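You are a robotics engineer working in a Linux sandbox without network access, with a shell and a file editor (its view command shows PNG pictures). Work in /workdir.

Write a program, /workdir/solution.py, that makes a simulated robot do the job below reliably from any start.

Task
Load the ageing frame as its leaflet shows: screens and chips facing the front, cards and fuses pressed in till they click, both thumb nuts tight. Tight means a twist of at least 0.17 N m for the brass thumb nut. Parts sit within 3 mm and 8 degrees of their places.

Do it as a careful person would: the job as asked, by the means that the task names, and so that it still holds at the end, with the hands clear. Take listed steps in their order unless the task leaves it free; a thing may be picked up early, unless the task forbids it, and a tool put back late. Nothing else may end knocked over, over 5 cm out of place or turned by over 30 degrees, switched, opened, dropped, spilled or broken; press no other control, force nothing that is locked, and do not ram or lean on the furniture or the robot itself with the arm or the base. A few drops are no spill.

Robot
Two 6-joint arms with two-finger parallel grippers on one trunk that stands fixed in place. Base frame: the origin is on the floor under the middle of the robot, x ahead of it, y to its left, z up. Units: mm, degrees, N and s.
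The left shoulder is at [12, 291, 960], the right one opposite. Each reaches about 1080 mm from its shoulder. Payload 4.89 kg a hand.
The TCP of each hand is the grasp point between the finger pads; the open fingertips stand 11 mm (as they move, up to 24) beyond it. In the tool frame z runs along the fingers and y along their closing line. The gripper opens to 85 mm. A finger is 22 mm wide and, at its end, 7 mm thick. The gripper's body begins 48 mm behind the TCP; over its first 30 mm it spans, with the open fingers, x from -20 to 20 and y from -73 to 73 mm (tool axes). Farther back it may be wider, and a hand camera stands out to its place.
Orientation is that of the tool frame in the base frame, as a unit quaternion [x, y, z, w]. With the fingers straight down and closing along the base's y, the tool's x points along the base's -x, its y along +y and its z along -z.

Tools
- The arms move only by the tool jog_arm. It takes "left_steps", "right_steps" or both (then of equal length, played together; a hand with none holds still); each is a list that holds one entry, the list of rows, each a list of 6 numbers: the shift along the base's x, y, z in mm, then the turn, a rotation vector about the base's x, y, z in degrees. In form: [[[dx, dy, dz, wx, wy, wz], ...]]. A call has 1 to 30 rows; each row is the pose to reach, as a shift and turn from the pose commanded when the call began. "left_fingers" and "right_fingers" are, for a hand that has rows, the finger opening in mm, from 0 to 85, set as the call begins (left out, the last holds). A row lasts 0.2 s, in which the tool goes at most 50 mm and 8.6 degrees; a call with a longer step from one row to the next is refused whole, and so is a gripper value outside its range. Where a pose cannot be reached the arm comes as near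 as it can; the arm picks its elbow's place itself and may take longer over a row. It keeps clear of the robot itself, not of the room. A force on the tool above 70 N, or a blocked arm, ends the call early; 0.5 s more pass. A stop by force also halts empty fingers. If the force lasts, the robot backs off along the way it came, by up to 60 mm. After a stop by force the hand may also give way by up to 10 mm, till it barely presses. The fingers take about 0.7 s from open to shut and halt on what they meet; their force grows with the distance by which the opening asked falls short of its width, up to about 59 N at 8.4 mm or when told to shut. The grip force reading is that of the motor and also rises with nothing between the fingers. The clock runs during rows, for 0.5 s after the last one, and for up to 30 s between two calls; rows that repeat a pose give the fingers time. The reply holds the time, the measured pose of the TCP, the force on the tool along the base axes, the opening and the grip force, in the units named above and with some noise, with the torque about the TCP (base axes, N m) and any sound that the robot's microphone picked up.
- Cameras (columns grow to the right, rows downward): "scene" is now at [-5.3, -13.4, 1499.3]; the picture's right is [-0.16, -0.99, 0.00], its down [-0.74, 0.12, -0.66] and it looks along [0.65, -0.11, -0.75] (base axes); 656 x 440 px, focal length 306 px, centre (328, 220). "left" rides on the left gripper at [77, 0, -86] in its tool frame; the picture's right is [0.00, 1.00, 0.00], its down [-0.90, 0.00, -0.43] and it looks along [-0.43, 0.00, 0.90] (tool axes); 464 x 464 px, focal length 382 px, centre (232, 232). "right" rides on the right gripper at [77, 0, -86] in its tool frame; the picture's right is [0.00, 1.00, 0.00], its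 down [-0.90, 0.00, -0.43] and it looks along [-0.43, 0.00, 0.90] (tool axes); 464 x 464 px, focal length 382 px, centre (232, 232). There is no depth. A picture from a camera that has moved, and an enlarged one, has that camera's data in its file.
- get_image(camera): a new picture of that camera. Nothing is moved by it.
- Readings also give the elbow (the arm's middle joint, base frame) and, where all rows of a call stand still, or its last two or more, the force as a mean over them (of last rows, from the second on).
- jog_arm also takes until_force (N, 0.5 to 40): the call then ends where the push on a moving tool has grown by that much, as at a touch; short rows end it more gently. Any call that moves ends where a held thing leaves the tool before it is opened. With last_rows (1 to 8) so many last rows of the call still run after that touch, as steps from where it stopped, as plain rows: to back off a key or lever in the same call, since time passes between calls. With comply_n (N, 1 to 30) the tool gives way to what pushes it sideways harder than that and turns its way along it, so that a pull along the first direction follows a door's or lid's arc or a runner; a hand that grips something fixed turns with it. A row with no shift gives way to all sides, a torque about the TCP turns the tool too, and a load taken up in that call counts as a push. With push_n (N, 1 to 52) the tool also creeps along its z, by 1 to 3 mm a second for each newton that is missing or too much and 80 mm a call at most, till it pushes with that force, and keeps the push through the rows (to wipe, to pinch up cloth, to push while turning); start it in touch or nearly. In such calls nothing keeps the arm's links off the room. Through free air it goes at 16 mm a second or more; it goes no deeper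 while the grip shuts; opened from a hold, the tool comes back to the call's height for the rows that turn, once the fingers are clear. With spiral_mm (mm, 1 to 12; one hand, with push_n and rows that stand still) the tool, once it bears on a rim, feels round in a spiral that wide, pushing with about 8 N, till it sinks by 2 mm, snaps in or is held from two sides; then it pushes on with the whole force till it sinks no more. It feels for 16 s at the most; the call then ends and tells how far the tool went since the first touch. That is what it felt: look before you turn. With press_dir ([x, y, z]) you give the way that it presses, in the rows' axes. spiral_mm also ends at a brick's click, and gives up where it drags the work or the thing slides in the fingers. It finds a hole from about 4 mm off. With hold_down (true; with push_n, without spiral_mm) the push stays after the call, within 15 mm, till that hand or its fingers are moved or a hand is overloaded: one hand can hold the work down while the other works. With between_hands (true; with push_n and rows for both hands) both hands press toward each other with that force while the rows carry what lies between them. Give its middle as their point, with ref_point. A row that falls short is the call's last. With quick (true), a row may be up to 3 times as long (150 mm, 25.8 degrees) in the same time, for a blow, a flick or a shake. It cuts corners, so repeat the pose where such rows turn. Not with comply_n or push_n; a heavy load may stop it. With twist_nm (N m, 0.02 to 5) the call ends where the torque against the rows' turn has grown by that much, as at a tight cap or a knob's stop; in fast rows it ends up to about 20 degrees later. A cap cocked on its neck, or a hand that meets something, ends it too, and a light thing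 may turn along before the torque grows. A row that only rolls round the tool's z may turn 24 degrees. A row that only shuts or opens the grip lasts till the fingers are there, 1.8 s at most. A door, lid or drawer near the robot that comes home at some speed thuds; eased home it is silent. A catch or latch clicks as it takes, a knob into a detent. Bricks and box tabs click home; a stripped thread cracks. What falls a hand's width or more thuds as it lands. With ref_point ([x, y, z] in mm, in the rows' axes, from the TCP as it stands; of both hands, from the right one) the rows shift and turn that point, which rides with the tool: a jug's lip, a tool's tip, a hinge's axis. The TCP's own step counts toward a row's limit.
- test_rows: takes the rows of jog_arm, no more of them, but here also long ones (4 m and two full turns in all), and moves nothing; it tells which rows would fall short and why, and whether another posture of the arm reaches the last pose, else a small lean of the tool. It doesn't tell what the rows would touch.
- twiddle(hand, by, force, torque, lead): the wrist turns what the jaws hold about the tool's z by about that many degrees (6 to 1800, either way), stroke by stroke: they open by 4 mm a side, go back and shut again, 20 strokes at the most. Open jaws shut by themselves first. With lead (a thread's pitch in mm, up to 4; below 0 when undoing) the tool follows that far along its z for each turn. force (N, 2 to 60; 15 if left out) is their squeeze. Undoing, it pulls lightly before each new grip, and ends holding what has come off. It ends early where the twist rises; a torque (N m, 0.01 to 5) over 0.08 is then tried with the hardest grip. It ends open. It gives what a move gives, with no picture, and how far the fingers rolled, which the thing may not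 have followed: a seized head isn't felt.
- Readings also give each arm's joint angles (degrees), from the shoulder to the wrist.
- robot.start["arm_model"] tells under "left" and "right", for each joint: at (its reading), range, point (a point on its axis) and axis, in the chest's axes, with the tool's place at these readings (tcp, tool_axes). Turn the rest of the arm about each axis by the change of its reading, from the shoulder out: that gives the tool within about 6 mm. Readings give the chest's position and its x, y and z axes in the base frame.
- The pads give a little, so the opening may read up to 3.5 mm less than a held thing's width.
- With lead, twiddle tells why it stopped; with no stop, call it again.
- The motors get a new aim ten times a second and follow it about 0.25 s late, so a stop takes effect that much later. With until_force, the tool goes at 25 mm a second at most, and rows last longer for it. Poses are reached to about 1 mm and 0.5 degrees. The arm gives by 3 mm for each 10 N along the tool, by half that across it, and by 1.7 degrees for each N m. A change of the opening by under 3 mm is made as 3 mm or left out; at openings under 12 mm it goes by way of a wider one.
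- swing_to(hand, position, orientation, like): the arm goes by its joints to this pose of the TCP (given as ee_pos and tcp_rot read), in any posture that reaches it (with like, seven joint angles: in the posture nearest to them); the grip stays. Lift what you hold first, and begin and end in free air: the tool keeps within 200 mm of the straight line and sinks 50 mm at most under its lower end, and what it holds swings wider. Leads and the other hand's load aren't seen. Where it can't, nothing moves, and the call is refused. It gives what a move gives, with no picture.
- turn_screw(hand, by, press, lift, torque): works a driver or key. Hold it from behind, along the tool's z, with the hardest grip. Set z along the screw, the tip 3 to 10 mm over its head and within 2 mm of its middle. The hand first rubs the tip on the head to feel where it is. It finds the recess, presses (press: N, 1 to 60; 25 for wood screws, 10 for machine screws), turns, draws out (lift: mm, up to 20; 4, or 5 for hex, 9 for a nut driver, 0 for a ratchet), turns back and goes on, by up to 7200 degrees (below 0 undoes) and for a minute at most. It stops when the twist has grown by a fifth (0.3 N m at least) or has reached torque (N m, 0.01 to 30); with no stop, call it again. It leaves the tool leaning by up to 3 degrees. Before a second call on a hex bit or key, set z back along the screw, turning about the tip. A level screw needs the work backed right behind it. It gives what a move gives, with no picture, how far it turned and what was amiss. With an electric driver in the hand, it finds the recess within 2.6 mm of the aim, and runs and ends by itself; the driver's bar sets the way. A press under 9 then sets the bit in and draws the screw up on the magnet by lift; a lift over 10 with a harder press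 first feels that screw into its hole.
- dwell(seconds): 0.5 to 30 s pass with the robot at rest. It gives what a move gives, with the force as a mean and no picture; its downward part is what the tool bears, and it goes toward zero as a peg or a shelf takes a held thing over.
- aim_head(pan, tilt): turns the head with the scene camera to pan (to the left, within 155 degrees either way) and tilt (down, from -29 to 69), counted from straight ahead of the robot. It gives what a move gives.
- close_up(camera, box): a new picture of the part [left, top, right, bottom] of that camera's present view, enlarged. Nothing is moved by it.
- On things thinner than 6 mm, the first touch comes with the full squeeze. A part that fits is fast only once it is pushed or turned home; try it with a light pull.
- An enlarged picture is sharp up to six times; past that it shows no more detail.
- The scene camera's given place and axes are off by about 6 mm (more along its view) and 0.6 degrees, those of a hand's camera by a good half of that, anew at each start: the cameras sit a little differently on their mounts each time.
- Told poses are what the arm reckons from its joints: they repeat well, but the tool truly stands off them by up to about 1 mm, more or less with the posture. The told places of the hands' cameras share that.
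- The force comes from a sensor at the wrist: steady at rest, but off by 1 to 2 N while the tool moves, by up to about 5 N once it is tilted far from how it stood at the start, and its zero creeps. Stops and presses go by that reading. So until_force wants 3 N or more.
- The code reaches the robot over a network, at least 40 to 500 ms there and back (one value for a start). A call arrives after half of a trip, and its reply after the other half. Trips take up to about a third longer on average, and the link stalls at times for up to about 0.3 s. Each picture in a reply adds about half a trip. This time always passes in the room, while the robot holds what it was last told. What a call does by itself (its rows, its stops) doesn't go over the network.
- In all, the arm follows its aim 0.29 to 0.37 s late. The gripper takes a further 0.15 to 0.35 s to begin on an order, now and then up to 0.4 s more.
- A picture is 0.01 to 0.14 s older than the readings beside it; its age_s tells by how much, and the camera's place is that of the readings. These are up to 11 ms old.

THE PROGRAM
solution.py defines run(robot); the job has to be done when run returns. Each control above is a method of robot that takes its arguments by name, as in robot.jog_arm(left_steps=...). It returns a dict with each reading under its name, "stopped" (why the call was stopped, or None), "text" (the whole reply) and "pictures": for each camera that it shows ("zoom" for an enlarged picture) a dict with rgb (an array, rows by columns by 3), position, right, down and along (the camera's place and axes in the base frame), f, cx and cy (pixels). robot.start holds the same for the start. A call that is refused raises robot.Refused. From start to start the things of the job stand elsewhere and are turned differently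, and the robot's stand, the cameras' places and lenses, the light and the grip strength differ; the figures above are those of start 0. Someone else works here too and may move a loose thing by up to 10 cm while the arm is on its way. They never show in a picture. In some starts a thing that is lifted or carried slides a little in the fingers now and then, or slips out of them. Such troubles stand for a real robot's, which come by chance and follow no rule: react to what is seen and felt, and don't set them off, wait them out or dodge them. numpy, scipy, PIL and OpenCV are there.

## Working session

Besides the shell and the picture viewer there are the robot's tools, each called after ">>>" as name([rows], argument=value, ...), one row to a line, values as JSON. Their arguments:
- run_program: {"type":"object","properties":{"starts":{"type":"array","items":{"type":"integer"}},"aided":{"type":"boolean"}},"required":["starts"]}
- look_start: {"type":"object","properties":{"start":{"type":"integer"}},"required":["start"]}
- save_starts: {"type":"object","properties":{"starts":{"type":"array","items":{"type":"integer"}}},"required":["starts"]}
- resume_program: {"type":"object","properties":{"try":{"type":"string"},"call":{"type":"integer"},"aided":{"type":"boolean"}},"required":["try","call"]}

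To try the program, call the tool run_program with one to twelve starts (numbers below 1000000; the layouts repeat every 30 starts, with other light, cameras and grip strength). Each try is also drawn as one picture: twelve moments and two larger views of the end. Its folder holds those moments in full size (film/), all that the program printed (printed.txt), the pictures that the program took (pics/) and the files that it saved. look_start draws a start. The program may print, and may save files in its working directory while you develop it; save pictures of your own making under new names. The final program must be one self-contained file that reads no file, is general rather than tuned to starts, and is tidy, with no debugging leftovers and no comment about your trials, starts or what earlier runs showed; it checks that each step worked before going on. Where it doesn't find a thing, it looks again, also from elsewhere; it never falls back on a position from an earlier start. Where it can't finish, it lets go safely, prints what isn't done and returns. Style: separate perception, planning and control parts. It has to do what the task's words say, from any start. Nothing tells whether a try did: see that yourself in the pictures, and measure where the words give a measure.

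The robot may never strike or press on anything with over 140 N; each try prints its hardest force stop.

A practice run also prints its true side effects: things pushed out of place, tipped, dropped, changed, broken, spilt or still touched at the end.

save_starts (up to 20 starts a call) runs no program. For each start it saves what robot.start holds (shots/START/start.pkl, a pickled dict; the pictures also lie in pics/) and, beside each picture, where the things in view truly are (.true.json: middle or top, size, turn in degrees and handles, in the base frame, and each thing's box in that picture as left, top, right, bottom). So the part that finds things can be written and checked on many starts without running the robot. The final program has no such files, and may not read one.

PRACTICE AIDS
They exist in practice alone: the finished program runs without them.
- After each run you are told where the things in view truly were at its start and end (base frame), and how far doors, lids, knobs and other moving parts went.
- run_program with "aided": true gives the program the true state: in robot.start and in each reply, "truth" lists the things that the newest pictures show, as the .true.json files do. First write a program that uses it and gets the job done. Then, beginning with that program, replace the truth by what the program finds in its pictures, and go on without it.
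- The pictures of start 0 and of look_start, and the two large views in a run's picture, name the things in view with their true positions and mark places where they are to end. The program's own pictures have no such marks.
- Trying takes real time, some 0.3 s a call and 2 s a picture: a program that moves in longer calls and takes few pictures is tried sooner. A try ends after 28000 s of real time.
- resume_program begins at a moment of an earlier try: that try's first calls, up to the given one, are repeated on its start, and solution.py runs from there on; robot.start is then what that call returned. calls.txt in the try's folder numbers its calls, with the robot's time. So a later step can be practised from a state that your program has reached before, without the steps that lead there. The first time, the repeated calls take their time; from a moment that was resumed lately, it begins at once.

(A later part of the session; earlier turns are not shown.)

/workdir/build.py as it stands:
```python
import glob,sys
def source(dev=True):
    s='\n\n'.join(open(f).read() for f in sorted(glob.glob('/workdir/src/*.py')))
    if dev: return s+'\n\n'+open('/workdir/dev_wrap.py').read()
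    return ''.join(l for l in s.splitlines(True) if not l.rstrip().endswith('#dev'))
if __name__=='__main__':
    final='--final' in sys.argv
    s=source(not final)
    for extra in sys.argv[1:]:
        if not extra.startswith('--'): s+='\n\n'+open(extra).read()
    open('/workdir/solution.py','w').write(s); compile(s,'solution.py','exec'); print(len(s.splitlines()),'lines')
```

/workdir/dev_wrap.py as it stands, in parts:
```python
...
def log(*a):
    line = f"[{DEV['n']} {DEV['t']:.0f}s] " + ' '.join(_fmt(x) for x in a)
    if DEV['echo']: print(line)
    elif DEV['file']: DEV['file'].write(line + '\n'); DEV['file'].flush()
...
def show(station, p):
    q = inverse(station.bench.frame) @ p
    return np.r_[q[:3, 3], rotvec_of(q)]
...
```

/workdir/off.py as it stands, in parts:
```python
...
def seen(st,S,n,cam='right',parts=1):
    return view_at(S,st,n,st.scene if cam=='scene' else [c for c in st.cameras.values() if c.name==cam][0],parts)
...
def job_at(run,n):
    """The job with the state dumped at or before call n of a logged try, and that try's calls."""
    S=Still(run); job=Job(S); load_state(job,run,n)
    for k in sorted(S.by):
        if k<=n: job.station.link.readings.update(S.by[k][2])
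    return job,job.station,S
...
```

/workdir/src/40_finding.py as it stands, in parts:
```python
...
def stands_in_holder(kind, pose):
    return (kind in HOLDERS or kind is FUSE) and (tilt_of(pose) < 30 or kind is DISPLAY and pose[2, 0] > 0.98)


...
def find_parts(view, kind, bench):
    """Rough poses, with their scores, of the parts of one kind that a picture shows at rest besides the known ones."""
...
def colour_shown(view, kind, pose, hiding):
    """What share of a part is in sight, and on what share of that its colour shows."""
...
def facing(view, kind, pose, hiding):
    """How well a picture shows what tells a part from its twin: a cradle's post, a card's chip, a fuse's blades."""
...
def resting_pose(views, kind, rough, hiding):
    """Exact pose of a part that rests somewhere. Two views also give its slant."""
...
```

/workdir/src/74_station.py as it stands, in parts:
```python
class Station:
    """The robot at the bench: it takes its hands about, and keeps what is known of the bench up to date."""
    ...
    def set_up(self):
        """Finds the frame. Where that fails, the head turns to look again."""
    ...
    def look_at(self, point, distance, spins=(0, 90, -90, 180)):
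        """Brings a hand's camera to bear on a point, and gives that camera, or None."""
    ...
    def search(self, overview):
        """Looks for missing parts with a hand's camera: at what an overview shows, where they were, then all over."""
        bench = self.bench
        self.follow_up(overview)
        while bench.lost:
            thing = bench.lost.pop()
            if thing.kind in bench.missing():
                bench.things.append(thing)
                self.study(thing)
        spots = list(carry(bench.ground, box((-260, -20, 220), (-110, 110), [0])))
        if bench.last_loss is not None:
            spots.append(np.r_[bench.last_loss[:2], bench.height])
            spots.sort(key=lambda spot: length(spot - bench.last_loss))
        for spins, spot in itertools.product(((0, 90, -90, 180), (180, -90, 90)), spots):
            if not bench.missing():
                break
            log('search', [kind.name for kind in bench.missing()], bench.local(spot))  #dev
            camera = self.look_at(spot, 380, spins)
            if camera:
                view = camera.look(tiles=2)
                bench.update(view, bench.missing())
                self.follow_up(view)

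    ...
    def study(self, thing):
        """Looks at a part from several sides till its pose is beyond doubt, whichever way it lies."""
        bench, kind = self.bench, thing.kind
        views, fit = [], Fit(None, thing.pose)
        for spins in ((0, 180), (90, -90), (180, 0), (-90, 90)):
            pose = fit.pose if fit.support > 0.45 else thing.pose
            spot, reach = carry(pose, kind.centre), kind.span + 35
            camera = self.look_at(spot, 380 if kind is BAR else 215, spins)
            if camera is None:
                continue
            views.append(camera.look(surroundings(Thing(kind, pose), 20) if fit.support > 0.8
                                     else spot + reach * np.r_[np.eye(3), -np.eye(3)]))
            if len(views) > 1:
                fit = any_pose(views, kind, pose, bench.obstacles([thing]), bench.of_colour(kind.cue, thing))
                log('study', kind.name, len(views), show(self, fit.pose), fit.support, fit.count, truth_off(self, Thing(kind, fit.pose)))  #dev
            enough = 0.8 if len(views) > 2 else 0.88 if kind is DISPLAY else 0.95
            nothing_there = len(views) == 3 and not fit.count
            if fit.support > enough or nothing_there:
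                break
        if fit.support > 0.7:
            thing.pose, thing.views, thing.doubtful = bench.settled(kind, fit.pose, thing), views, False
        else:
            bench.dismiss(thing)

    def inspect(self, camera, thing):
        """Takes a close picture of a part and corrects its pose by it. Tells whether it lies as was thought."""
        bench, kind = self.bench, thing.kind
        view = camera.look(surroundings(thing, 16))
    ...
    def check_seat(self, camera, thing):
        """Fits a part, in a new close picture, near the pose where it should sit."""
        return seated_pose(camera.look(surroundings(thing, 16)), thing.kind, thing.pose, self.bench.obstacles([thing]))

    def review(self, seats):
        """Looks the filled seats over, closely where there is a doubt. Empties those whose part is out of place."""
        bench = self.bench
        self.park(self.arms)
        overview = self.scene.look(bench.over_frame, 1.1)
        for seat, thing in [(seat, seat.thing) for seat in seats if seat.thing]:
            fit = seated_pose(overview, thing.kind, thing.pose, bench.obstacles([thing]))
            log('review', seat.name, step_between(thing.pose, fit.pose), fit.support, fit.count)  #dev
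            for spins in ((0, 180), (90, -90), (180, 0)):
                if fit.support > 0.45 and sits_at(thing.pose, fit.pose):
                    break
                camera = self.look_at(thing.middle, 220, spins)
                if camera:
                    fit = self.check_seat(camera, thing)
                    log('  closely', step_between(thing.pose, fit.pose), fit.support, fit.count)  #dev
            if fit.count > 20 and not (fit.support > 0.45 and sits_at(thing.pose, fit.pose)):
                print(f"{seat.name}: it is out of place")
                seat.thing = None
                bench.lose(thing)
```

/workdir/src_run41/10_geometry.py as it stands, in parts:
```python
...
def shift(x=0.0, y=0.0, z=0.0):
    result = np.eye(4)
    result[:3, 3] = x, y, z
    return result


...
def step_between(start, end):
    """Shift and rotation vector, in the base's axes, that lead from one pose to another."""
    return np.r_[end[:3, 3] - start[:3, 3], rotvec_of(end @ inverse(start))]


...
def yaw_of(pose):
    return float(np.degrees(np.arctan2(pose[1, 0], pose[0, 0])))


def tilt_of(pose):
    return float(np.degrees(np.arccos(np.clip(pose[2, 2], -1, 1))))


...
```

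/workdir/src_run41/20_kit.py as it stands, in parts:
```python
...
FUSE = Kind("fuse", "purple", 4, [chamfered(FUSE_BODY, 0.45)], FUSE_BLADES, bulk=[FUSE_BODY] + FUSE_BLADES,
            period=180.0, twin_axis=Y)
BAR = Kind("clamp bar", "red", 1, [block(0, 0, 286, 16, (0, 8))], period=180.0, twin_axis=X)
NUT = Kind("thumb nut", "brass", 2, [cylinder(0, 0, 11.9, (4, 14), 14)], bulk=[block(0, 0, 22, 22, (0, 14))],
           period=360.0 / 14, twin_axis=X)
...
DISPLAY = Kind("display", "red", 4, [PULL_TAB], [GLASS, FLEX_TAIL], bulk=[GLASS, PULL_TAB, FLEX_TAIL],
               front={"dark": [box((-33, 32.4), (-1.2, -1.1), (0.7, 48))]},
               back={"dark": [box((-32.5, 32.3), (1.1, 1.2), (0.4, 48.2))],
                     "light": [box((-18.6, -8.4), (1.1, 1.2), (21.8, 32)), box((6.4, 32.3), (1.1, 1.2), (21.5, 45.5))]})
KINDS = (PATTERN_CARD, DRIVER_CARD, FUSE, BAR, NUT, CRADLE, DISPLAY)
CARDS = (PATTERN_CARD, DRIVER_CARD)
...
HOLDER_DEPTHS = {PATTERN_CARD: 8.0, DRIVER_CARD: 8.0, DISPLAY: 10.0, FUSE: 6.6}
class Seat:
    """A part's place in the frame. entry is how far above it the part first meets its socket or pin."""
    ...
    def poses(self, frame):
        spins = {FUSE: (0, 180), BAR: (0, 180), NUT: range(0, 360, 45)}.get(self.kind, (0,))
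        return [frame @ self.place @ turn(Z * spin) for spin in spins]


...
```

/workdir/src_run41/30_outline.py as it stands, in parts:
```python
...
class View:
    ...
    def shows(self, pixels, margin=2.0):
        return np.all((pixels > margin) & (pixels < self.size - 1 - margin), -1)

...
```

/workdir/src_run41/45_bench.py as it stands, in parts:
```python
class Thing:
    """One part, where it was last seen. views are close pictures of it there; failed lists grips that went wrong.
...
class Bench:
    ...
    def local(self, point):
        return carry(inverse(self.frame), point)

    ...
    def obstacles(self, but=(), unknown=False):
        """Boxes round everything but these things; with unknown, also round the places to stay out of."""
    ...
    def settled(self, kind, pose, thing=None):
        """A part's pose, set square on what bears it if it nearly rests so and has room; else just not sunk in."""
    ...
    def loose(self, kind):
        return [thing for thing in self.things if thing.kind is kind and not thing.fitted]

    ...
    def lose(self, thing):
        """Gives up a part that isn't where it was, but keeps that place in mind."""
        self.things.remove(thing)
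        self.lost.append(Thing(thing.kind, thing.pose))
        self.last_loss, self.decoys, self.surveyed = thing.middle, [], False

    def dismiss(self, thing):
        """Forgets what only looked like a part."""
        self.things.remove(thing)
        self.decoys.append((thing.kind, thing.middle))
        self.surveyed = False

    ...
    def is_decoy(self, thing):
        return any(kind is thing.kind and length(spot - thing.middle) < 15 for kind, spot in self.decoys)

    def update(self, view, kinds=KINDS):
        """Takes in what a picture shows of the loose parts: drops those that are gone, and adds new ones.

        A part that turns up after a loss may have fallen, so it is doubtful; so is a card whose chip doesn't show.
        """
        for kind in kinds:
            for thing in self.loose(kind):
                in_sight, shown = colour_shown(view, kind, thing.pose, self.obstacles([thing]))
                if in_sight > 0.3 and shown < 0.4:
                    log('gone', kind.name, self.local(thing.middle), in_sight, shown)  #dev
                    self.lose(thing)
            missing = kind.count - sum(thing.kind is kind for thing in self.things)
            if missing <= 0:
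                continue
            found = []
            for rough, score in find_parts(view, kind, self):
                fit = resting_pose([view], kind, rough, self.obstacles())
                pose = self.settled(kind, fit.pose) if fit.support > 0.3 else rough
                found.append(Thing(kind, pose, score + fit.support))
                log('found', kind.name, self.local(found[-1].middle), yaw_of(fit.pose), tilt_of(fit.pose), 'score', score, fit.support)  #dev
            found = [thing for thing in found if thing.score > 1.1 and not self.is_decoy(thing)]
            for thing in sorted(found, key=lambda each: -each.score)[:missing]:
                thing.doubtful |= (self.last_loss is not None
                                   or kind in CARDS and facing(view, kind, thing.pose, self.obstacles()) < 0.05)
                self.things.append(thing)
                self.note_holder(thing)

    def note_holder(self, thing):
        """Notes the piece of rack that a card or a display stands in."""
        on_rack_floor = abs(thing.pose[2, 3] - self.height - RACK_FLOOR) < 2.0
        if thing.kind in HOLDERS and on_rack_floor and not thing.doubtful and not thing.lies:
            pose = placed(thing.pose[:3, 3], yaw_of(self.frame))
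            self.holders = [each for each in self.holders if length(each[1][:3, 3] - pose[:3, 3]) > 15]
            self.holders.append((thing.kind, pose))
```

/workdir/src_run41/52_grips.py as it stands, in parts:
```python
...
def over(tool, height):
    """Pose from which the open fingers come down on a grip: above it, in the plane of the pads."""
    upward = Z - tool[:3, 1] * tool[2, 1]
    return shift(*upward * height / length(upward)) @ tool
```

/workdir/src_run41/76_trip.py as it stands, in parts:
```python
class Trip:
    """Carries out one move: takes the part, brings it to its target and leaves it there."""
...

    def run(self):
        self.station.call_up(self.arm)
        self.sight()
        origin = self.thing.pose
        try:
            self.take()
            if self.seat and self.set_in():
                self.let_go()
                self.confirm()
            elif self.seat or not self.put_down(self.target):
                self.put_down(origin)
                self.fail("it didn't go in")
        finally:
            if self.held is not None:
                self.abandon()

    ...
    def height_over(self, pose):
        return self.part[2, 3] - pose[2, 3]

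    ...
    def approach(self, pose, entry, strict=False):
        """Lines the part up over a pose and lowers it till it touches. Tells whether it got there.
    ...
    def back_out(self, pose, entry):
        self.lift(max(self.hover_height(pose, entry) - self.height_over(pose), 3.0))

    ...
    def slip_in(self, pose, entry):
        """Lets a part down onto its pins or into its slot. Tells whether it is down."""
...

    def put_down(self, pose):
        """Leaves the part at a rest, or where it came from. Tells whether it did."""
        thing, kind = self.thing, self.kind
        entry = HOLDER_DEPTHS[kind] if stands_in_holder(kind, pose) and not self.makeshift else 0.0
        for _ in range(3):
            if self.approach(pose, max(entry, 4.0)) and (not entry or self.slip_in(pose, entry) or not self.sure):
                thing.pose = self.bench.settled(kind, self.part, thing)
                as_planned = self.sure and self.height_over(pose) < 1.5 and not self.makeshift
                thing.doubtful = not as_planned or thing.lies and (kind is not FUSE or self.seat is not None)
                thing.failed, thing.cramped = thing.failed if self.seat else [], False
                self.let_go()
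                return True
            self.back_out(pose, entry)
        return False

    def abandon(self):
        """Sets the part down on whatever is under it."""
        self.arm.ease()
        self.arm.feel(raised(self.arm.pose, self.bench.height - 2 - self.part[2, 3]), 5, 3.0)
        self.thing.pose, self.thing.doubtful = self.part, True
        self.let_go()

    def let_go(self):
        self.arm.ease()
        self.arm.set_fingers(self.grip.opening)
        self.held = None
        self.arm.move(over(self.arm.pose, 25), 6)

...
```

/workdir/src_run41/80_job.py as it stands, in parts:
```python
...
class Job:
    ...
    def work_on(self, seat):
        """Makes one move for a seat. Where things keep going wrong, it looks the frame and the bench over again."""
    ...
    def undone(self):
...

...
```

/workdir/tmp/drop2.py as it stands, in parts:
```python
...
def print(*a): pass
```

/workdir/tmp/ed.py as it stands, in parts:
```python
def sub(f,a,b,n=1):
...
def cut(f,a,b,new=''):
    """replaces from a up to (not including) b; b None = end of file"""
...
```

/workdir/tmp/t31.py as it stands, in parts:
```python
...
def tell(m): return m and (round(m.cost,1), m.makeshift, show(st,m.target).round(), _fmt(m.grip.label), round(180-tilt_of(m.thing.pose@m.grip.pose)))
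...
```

View /workdir/tmp/a.png

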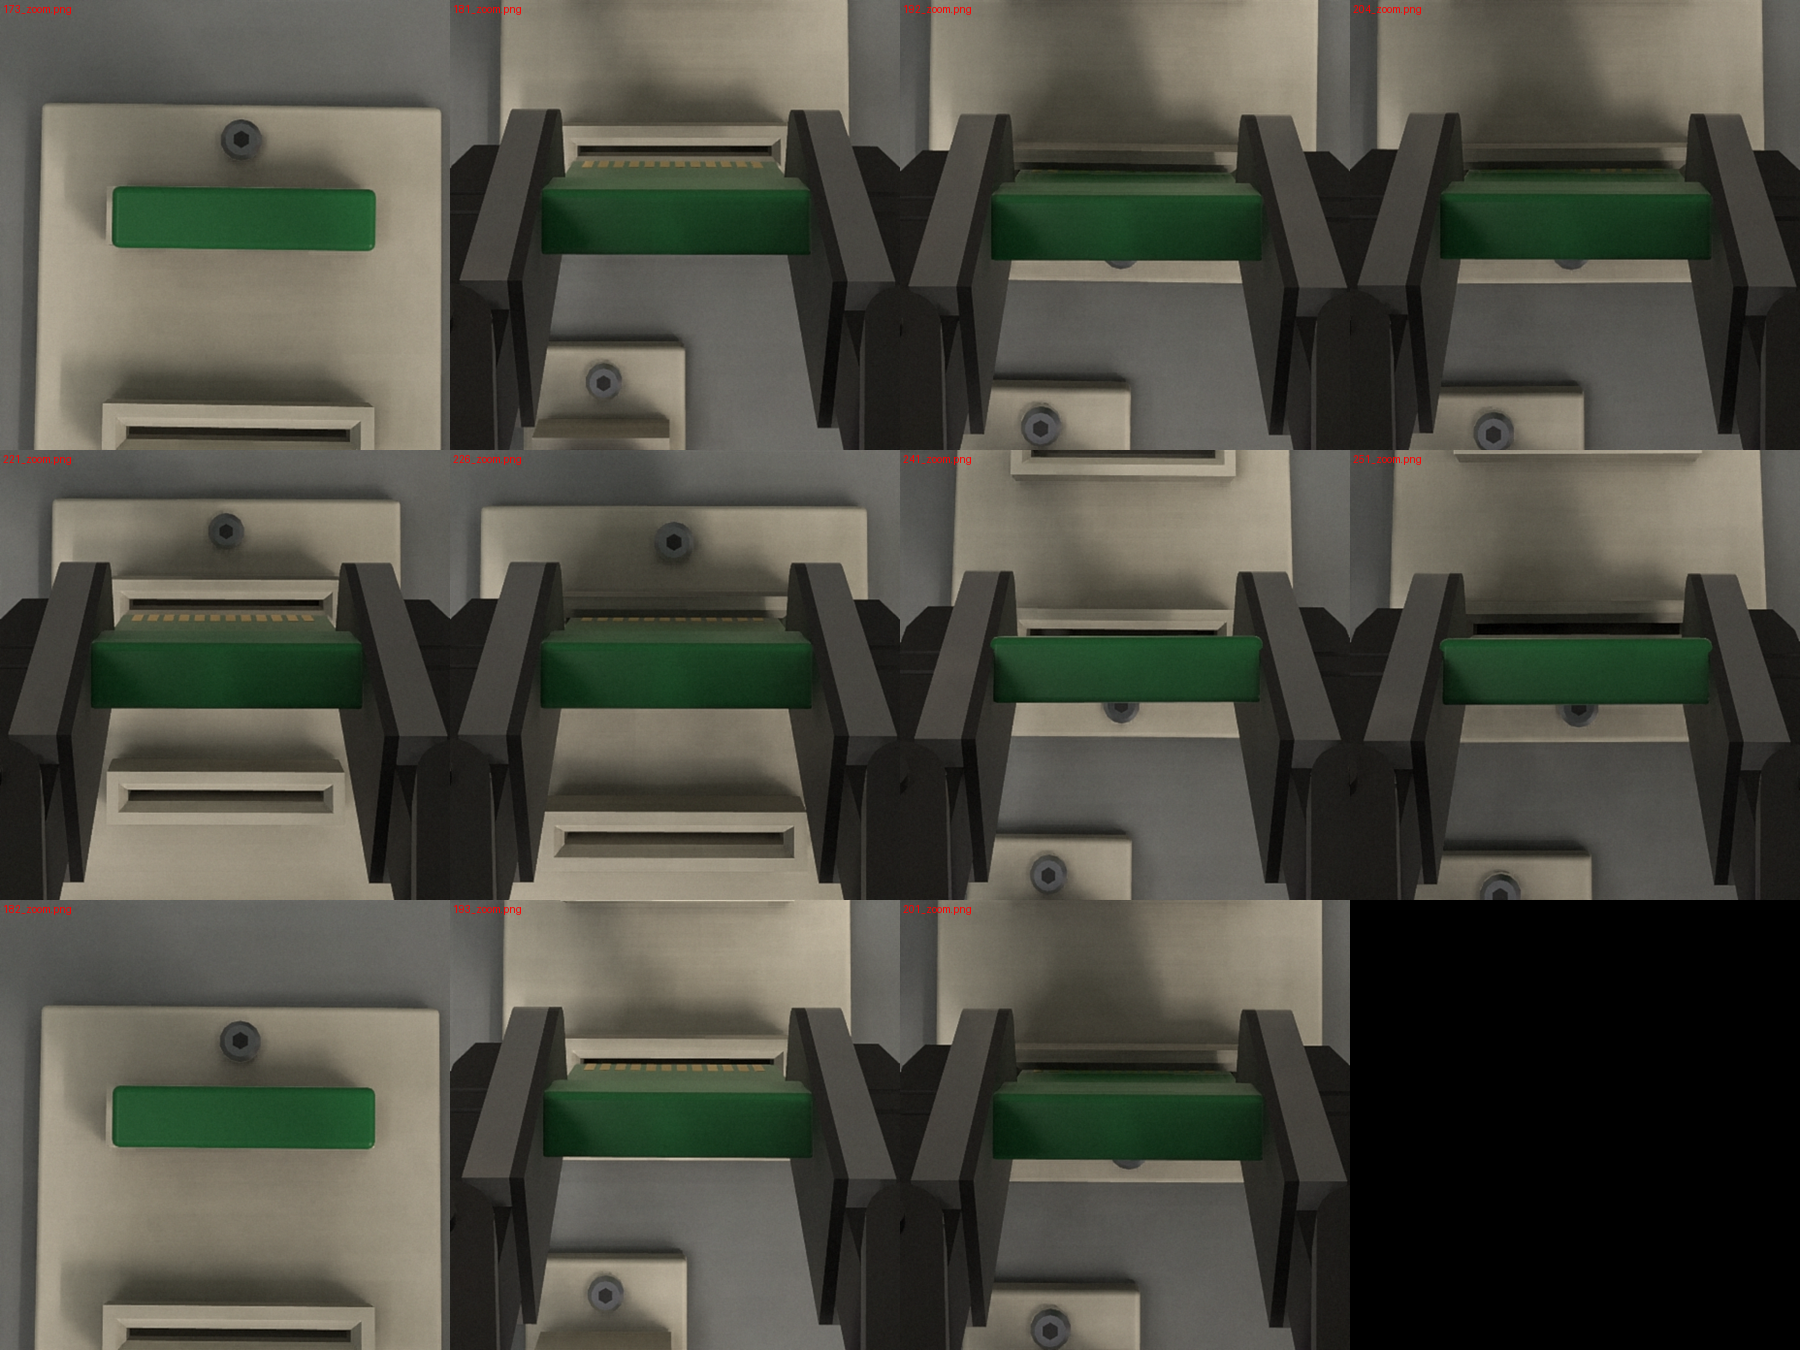

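```bash
cd /workdir && python3 - <<'E'
import sys; sys.path.insert(0,'tmp')
from ed import sub,cut
cut('76_trip.py','    def put_down(self, pose):','    def abandon(self):','''    def goes_into_holder(self, pose, entry):
        """Lets the part down into a rack. Where its pose in the fingers isn't sure, the depth alone has to tell."""
        return self.slip_in(pose, entry) or not self.sure and self.height_over(pose) < entry - 2.5

    def put_down(self, rest):
        """Leaves the part at a rest, or where it came from. Tells whether it did.

        A card leans one way or the other in its rack, so its pose there is in doubt.
        """
        thing, kind = self.thing, self.kind
        entry = HOLDER_DEPTHS[kind] if stands_in_holder(kind, rest) and not self.makeshift else 0.0
        for aside in (0.0, 1.5, -1.5):
            pose = rest @ shift(y=aside if entry else 0.0)
            if self.approach(pose, max(entry, 4.0)) and (not entry or self.goes_into_holder(pose, entry)):
                thing.pose = self.bench.settled(kind, self.part, thing)
                as_planned = self.sure and self.height_over(pose) < 1.5 and not self.makeshift and kind not in CARDS
                thing.doubtful = not as_planned or thing.lies and (kind is not FUSE or self.seat is not None)
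                thing.failed, thing.cramped = thing.failed if self.seat else [], False
                self.let_go()
                return True
            self.back_out(pose, entry)
        return False

''')
sub('74_station.py','''        """Looks for missing parts with a hand's camera: at what an overview shows, where they were, then all over."""
''','''        """Looks for missing parts with a hand's camera: at what an overview shows, where they were, then all over.

        It goes over the bench from three sides, as a thin part doesn't show from its edge.
        """
''')
sub('74_station.py','itertools.product(((0, 90, -90, 180), (180, -90, 90)), spots)','itertools.product(((90, -90, 0, 180), (0, 180, -90), (180, -90, 90)), spots)')
sub('74_station.py','''        else:
            bench.dismiss(thing)
''','''        else:
            bench.dismiss(thing)
            for view in views:
                bench.update(view, [kind])
''')
sub('74_station.py','''        """Looks the filled seats over, closely where there is a doubt. Empties those whose part is out of place."""
''','''        """Looks the filled seats over, closely where there is a doubt. Empties those whose part is out of place.

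        Which way a card faces shows only from its front or back.
        """
''')
sub('74_station.py','''            for spins in ((0, 180), (90, -90), (180, 0)):
                if fit.support > 0.45''','''            for spins in ((90, -90), (-90, 90)) if thing.kind in CARDS else ((0, 180), (90, -90), (180, 0)):
                if fit.support > 0.45''')
sub('80_job.py','''    def run(self):
        try:
            self.station.set_up()
            while self.undone():
                self.work_on(self.undone()[0])
                if not self.undone():
                    self.station.review(self.seats)
''','''    def run(self):
        """Fills the seats in their order. The frame is looked over before the bar covers the cards, and at the end."""
        try:
            self.station.set_up()
            while self.undone():
                seat = self.undone()[0]
                self.work_on(seat)
                if seat.thing and (not self.undone() or self.undone()[0].kind is BAR):
                    self.station.review(self.seats)
''')
E
cat src/55_routes.py; sed -n '/def viewpoint/,/^$/p' src/*.py | head -30
```

```text
def paced(poses, stride, swing=8.0):
    """Rows along the straight stretches between poses, none longer than the stride or the swing."""
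    steps = [step_between(start, end) for start, end in zip(poses, poses[1:])]
    ends = np.cumsum([0.0] + [max(length(step[:3]) / stride, length(step[3:]) / swing, 1e-6) for step in steps])
    rows = []
    for mark in np.linspace(0, ends[-1], int(np.ceil(ends[-1])) + 1)[1:]:
        k = min(int(np.searchsorted(ends, mark)), len(steps)) - 1
        rows.append(stepped(poses[k], steps[k] * (mark - ends[k]) / (ends[k + 1] - ends[k])))
    return rows


def raised(pose, height):
    return shift(z=height) @ pose


def find_route(chain, start, end, carrying, obstacles, floor, margin=15.0):
    """The way up, across and down from start to end, as low as the tool's boxes stay clear, or None.

    A long way keeps them above the floor if it can, since something may have been moved onto it.
    """
    def lifted(pose, level):
        rise = max(level - pose[2, 3], 0.0)
        inward = (chain.points[0] - pose[:3, 3]) * (1, 1, 0)
        for share in (0.0, 0.4, 1.0):
            via = shift(*(Z * rise + share * rise * inward / length(inward))) @ pose
            joints = chain.solve(via, relaxed=True)
            if joints is not None:
                return via, joints
        return None, None

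    tightest = min(margin / 2, *(clearance(carried(pose, carrying), obstacles) - 1.0 for pose in (start, end)))
    levels = min(start[2, 3], end[2, 3]) + np.r_[0:121:12, 145, 180, 230, 300]
    if length((end - start)[:2, 3]) > 70:
        least = floor + max(pose[2, 3] - np.concatenate(carried(pose, carrying))[:, 2].min() for pose in (start, end))
        levels = np.r_[max(least, levels[0]), levels[levels > max(least, levels[0])], levels[levels < least][::-1]]
    for needed, level in itertools.product((margin, tightest), levels):
        (up, first), (over, last) = lifted(start, level), lifted(end, level)
        if up is None or over is None:
            continue
        count = int(max(length(up[:3, 3] - over[:3, 3]) / 15, np.abs(last - first).max() / 6)) + 1
        joints = np.linspace(first, last, count + 1)
        across = [up] + [chain.forward(each)[0] for each in joints[1:-1]] + [over]
        if all(clearance(carried(pose, carrying) + chain.solids(each), obstacles) >= needed
               for pose, each in zip(across, joints)):
            return [start, up], across, [over, end]
    return None
def viewpoint(chain, camera_seat, point, yaw, lean, distance):
    """Pose of a tool whose camera looks at a point from a distance. It leans toward the arm's shoulder."""
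    outward = np.radians(chain.bearing(point))
    attitude = turn(np.array([np.sin(outward), -np.cos(outward), 0]) * lean) @ turn(Z * yaw) @ FINGERS_DOWN
    return shift(*point) @ attitude @ shift(*-carry(camera_seat, Z * distance))
```

```bash
cd /workdir && python3 - <<'E'
import sys; sys.path.insert(0,'tmp')
from ed import sub,cut
sub('74_station.py','((90, -90, 0, 180), (0, 180, -90), (180, -90, 90))','((0, 90, -90, 180), (90, -90, 180), (180, -90, 90))')
sub('74_station.py','''                bench.update(view, [kind])
''','''                bench.add_new(view, kind)
''')
cut('45_bench.py','    def update(self, view, kinds=KINDS):','    def note_holder(self, thing):','''    def update(self, view, kinds=KINDS):
        """Takes in what a picture shows of the loose parts: drops those that are gone, and adds new ones."""
        for kind in kinds:
            for thing in self.loose(kind):
                in_sight, shown = colour_shown(view, kind, thing.pose, self.obstacles([thing]))
                if in_sight > 0.3 and shown < 0.4:
                    log('gone', kind.name, self.local(thing.middle), in_sight, shown)  #dev
                    self.lose(thing)
            self.add_new(view, kind)

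    def add_new(self, view, kind):
        """Adds the missing parts of a kind that a picture shows.

        A part that turns up after a loss may have fallen, so it is doubtful; so is a card whose chip doesn't show.
        """
        missing = kind.count - sum(thing.kind is kind for thing in self.things)
        if missing <= 0:
            return
        found = []
        for rough, score in find_parts(view, kind, self):
            fit = resting_pose([view], kind, rough, self.obstacles())
            pose = self.settled(kind, fit.pose) if fit.support > 0.3 else rough
            found.append(Thing(kind, pose, score + fit.support))
            log('found', kind.name, self.local(found[-1].middle), yaw_of(fit.pose), tilt_of(fit.pose), 'score', score, fit.support)  #dev
        found = [thing for thing in found if thing.score > 1.1 and not self.is_decoy(thing)]
        for thing in sorted(found, key=lambda each: -each.score)[:missing]:
            thing.doubtful |= (self.last_loss is not None
                               or kind in CARDS and facing(view, kind, thing.pose, self.obstacles()) < 0.05)
            self.things.append(thing)
            self.note_holder(thing)

''')
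E
cat > tmp/t63.py <<'E'
exec(open('/workdir/off.py').read())
job,st,S=job_at('43:207',843)
for t in st.bench.things:
    if t.kind is DISPLAY and not t.fitted: t.pose=job.seats[-2].poses(st.bench.frame)[0]; t.fitted=True
for n in (850,852,854):
    v=seen(st,S,n); st.bench.add_new(v,DISPLAY)
print([(show(st,t.pose),t.doubtful) for t in st.bench.loose(DISPLAY)])
E
python3 tmp/t63.py; python3 - <<'E'
import glob,re,numpy as np
# how marginal was the scene's first finding of each kind in all dev runs?
import collections
R=collections.defaultdict(list)
for f in sorted(glob.glob('/workdir/runs/0[2-4]*/log.txt')):
    if int(f.split('/')[-2][:3])<28: continue
    L=open(f).read().split('MOVE')[0]
    if 'calibrated' not in L: continue
    ev=re.findall(r'\] (trace|search) \(?([a-z ,]+)',L)
    if ev: print(f.split('/')[-2],collections.Counter((a,b.strip()) for a,b in ev))
E
```

```text
[0 0s] found display [-266.39 -139.99   30.  ] -45.02 2.37 score 0.92 0.98
[(array([-239.62, -136.57,  -23.9 ,    2.37,   -0.02,   -0.03]), False)]
028_start64 Counter({('trace', 'fuse'): 1, ('trace', 'cradle'): 1})
028_start70 Counter({('trace', 'cradle'): 1})
029_start61 Counter({('trace', 'fuse'): 1})
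029_start62 Counter({('trace', 'fuse'): 1})
029_start63 Counter({('trace', 'fuse'): 1})
029_start75 Counter({('trace', 'fuse'): 1})
030_start100 Counter({('trace', 'cradle'): 1})
030_start91 Counter({('trace', 'fuse'): 1})
030_start92 Counter({('trace', 'fuse'): 1})
030_start93 Counter({('trace', 'fuse'): 1})
030_start94 Counter({('trace', 'fuse'): 1, ('trace', 'cradle'): 1})
031_start63 Counter({('trace', 'fuse'): 1})
032_start1 Counter({('trace', 'fuse'): 1})
033_start121 Counter({('trace', 'fuse'): 1})
033_start122 Counter({('trace', 'fuse'): 1})
033_start123 Counter({('trace', 'fuse'): 1})
033_start124 Counter({('trace', 'cradle'): 1})
033_start130 Counter({('trace', 'cradle'): 1})
037_start131 Counter({('trace', 'fuse'): 1})
037_start154 Counter({('trace', 'cradle'): 1})
043_start207 Counter({('search', 'display'): 12, ('trace', 'display'): 1})
```

```bash
cd /workdir && cat > tmp/flip.py <<'E'
_run, _steps, _confirm, _poses, _review = run, leaflet_steps, Trip.confirm, Seat.poses, Station.review
FLIPS = []; CLOSE = []
Seat.poses = lambda s, frame: [p @ s.kind.twin if s.name in FLIPS else p for p in _poses(s, frame)]
def confirm(self):
    if self.seat.name in FLIPS:
        FLIPS.remove(self.seat.name); log('FLIP', self.seat.name); self.target = self.target @ self.kind.twin
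    _confirm(self)
Trip.confirm = confirm
def review(self, seats):
    _review(self, seats)
    if all(s.thing for s in seats):
        for s in seats:
            for spins in ((90, -90), (-90, 90)) if s.kind in CARDS else ():
                cam = self.look_at(s.thing.middle, 220, spins)
                if cam:
                    fit = self.check_seat(cam, s.thing); log('TEST closely', s.name, spins, step_between(s.thing.pose, fit.pose), fit.support, fit.count)
Station.review = review
def run(robot):
    global leaflet_steps
    bar = [t['centre'] for t in robot.start['truth'] if 'bar' in t['name']]
    x = bar[0][0] if bar else 0
    if x > 880: leaflet_steps = lambda: _steps()[:10]
    elif 680 < x < 880:
        leaflet_steps = lambda: [s for s in _steps() if s.kind is not NUT]
        FLIPS.extend(['driver card 2', 'cradle 2', 'cradle 3'])
    _run(robot)
E
python3 build.py tmp/flip.py
```

```text
2741 lines
```

>>> run_program(starts=[207,201,206,195], aided=true)

```text
start 207: the program ran to its end; ended at 1613 s after 623 calls; force stops 0; side effects: none; picture: runs/044_start207/film.png
truly, at the start (base frame, mm): brown module cradle middle [402.0, -22.0, 766.0], turned -47.0 degrees; burn-in display middle [317.0, -155.0, 774.0], turned -45.0 degrees; brown module cradle middle [464.0, -7.0, 766.0], turned -44.0 degrees; burn-in display middle [341.0, -131.0, 774.0], turned -45.0 degrees; brown module cradle middle [494.0, 35.0, 766.0], turned -51.0 degrees; burn-in display middle [365.0, -107.0, 774.0], turned -45.0 degrees; brown module cradle middle [542.0, 83.0, 766.0], turned -37.0 degrees; burn-in display middle [389.0, -83.0, 774.0], turned -45.0 degrees; red clamp bar middle [664.0, -131.0, 744.0], turned -43.0 degrees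; purple blade fuse middle [622.0, -460.0, 755.0], turned -45.0 degrees; green driver card middle [742.0, -359.0, 766.0], turned -45.0 degrees; purple blade fuse middle [572.0, -417.0, 743.0], turned 94.0 degrees; green driver card middle [766.0, -335.0, 766.0], turned -45.0 degrees; purple blade fuse middle [670.0, -412.0, 755.0], turned -45.0 degrees; green driver card middle [814.0, -286.0, 766.0], turned -45.0 degrees; purple blade fuse middle [694.0, -388.0, 755.0], turned -45.0 degrees
truly, at the end (base frame, mm): brown module cradle middle [481.0, -221.0, 794.0], turned -45.0 degrees; burn-in display middle [516.0, -188.0, 804.0], turned -45.0 degrees; brown module cradle middle [516.0, -187.0, 794.0], turned -45.0 degrees; burn-in display middle [612.0, -283.0, 804.0], turned -45.0 degrees; brown module cradle middle [578.0, -317.0, 794.0], turned -45.0 degrees; burn-in display middle [578.0, -318.0, 804.0], turned -45.0 degrees; brown module cradle middle [611.0, -283.0, 794.0], turned -45.0 degrees; burn-in display middle [481.0, -222.0, 804.0], turned -45.0 degrees; red clamp bar middle [622.0, -176.0, 817.0], turned -45.0 degrees; purple blade fuse middle [572.0, -182.0, 779.0], turned -45.0 degrees; green driver card middle [694.0, -247.0, 790.0], turned -45.0 degrees; purple blade fuse middle [665.0, -275.0, 779.0], turned 135.0 degrees; green driver card middle [663.0, -216.0, 790.0], turned -45.0 degrees; purple blade fuse middle [634.0, -244.0, 779.0], turned -45.0 degrees; green driver card middle [600.0, -153.0, 790.0], turned -45.0 degrees; blue pattern card middle [561.0, -114.0, 790.0], turned -45.0 degrees
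thumb nut 1: it slipped out of the fingers
The frame is loaded.

start 201: the program ran to its end; ended at 725 s after 344 calls; force stops 0; side effects: none; picture: runs/044_start201/film.png
truly, at the start (base frame, mm): brown module cradle middle [638.0, 51.0, 766.0], turned -47.0 degrees; burn-in display middle [529.0, -85.0, 774.0], turned -45.0 degrees; brown module cradle middle [679.0, 82.0, 766.0], turned -46.0 degrees; burn-in display middle [553.0, -61.0, 774.0], turned -45.0 degrees; brown module cradle middle [720.0, 107.0, 766.0], turned -42.0 degrees; burn-in display middle [577.0, -37.0, 774.0], turned -45.0 degrees; brown module cradle middle [742.0, 146.0, 766.0], turned -47.0 degrees; burn-in display middle [601.0, -13.0, 774.0], turned -45.0 degrees; red clamp bar middle [896.0, -61.0, 744.0], turned -48.0 degrees; purple blade fuse middle [834.0, -390.0, 755.0], turned -45.0 degrees; green driver card middle [954.0, -288.0, 766.0], turned -45.0 degrees; purple blade fuse middle [858.0, -366.0, 755.0], turned -45.0 degrees; green driver card middle [978.0, -264.0, 766.0], turned -45.0 degrees; purple blade fuse middle [882.0, -342.0, 755.0], turned -45.0 degrees; green driver card middle [1026.0, -216.0, 766.0], turned -45.0 degrees; purple blade fuse middle [906.0, -318.0, 755.0], turned -45.0 degrees
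truly, at the end (base frame, mm): brown module cradle middle [638.0, 51.0, 766.0], turned -47.0 degrees; burn-in display middle [529.0, -85.0, 774.0], turned -45.0 degrees; brown module cradle middle [679.0, 82.0, 766.0], turned -46.0 degrees; burn-in display middle [553.0, -61.0, 774.0], turned -45.0 degrees; brown module cradle middle [720.0, 107.0, 766.0], turned -42.0 degrees; burn-in display middle [577.0, -37.0, 774.0], turned -45.0 degrees; brown module cradle middle [742.0, 146.0, 766.0], turned -47.0 degrees; burn-in display middle [601.0, -13.0, 774.0], turned -45.0 degrees; red clamp bar middle [835.0, -105.0, 817.0], turned -45.0 degrees; green driver card middle [812.0, -83.0, 790.0], turned -45.0 degrees; green driver card middle [844.0, -114.0, 790.0], turned -45.0 degrees; purple blade fuse middle [847.0, -174.0, 779.0], turned -45.0 degrees; green driver card middle [875.0, -145.0, 790.0], turned -45.0 degrees; purple blade fuse middle [878.0, -205.0, 779.0], turned -45.0 degrees; green driver card middle [906.0, -176.0, 790.0], turned -45.0 degrees; blue pattern card middle [773.0, -43.0, 790.0], turned -45.0 degrees
The frame is loaded.

start 206: the program ran to its end; ended at 1367 s after 609 calls; force stops 0; side effects: none; picture: runs/044_start206/film.png
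truly, at the start (base frame, mm): brown module cradle middle [549.0, 50.0, 766.0], turned -62.0 degrees; burn-in display middle [458.0, -85.0, 774.0], turned -45.0 degrees; brown module cradle middle [595.0, 90.0, 766.0], turned -49.0 degrees; burn-in display middle [482.0, -61.0, 774.0], turned -45.0 degrees; brown module cradle middle [635.0, 126.0, 766.0], turned -42.0 degrees; burn-in display middle [506.0, -37.0, 774.0], turned -45.0 degrees; brown module cradle middle [684.0, 169.0, 766.0], turned -57.0 degrees; burn-in display middle [530.0, -13.0, 774.0], turned -45.0 degrees; red clamp bar middle [814.0, -70.0, 744.0], turned -45.0 degrees; purple blade fuse middle [830.0, -400.0, 743.0], turned 43.0 degrees; green driver card middle [883.0, -288.0, 766.0], turned -45.0 degrees; purple blade fuse middle [787.0, -366.0, 755.0], turned -45.0 degrees; green driver card middle [907.0, -264.0, 766.0], turned -45.0 degrees; purple blade fuse middle [811.0, -342.0, 755.0], turned -45.0 degrees; green driver card middle [955.0, -216.0, 766.0], turned -45.0 degrees; purple blade fuse middle [835.0, -318.0, 755.0], turned -45.0 degrees
truly, at the end (base frame, mm): brown module cradle middle [623.0, -151.0, 794.0], turned -45.0 degrees; burn-in display middle [754.0, -214.0, 804.0], turned -45.0 degrees; brown module cradle middle [719.0, -247.0, 794.0], turned -45.0 degrees; burn-in display middle [656.0, -117.0, 804.0], turned -45.0 degrees; brown module cradle middle [753.0, -213.0, 794.0], turned -45.0 degrees; burn-in display middle [719.0, -247.0, 804.0], turned -45.0 degrees; brown module cradle middle [656.0, -117.0, 794.0], turned -45.0 degrees; burn-in display middle [623.0, -151.0, 804.0], turned -45.0 degrees; red clamp bar middle [764.0, -105.0, 817.0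], turned -45.0 degrees; purple blade fuse middle [807.0, -205.0, 779.0], turned 135.0 degrees; green driver card middle [773.0, -114.0, 790.0], turned -45.0 degrees; green driver card middle [742.0, -83.0, 790.0], turned -45.0 degrees; green driver card middle [804.0, -145.0, 790.0], turned -45.0 degrees; purple blade fuse middle [776.0, -174.0, 779.0], turned -45.0 degrees; green driver card middle [835.0, -176.0, 790.0], turned -45.0 degrees; blue pattern card middle [702.0, -43.0, 790.0], turned -45.0 degrees
driver card 2: it is out of place
cradle 2: it doesn't sit right
cradle 3: it doesn't sit right
The frame is loaded.

start 195: the program ran to its end; ended at 1394 s after 639 calls; force stops 0; side effects: none; picture: runs/044_start195/film.png
truly, at the start (base frame, mm): brown module cradle middle [512.0, 31.0, 766.0], turned -44.0 degrees; burn-in display middle [387.0, -85.0, 774.0], turned -45.0 degrees; brown module cradle middle [530.0, 75.0, 766.0], turned -46.0 degrees; burn-in display middle [411.0, -61.0, 774.0], turned -45.0 degrees; brown module cradle middle [559.0, 135.0, 766.0], turned -42.0 degrees; burn-in display middle [436.0, -37.0, 774.0], turned -45.0 degrees; brown module cradle middle [652.0, 257.0, 766.0], turned 77.0 degrees; burn-in display middle [460.0, -13.0, 774.0], turned -45.0 degrees; red clamp bar middle [792.0, -44.0, 744.0], turned -48.0 degrees; purple blade fuse middle [692.0, -390.0, 755.0], turned -45.0 degrees; green driver card middle [812.0, -288.0, 766.0], turned -45.0 degrees; purple blade fuse middle [716.0, -366.0, 755.0], turned -45.0 degrees; green driver card middle [836.0, -264.0, 766.0], turned -45.0 degrees; purple blade fuse middle [732.0, -321.0, 745.0], turned -98.0 degrees; green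 driver card middle [885.0, -216.0, 766.0], turned -45.0 degrees; purple blade fuse middle [764.0, -317.0, 755.0], turned -45.0 degrees
truly, at the end (base frame, mm): brown module cradle middle [552.0, -151.0, 794.0], turned -45.0 degrees; burn-in display middle [683.0, -213.0, 804.0], turned -45.0 degrees; brown module cradle middle [586.0, -117.0, 794.0], turned -45.0 degrees; burn-in display middle [586.0, -117.0, 804.0], turned -45.0 degrees; brown module cradle middle [648.0, -247.0, 794.0], turned -45.0 degrees; burn-in display middle [649.0, -247.0, 804.0], turned -45.0 degrees; brown module cradle middle [682.0, -213.0, 794.0], turned -45.0 degrees; burn-in display middle [553.0, -151.0, 804.0], turned -45.0 degrees; red clamp bar middle [693.0, -105.0, 817.0], turned -45.0 degrees; purple blade fuse middle [643.0, -111.0, 779.0], turned -45.0 degrees; green driver card middle [702.0, -114.0, 790.0], turned -45.0 degrees; green driver card middle [671.0, -83.0, 790.0], turned -45.0 degrees; purple blade fuse middle [736.0, -205.0, 779.0], turned 135.0 degrees; green driver card middle [733.0, -145.0, 790.0], turned -45.0 degrees; purple blade fuse middle [705.0, -173.0, 779.0], turned -45.0 degrees; green driver card middle [764.0, -176.0, 790.0], turned -45.0 degrees
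fuse 4: it doesn't lie as it was last seen
driver card 2: it is out of place
cradle 2: it doesn't sit right
cradle 3: it doesn't sit right
The frame is loaded.
```

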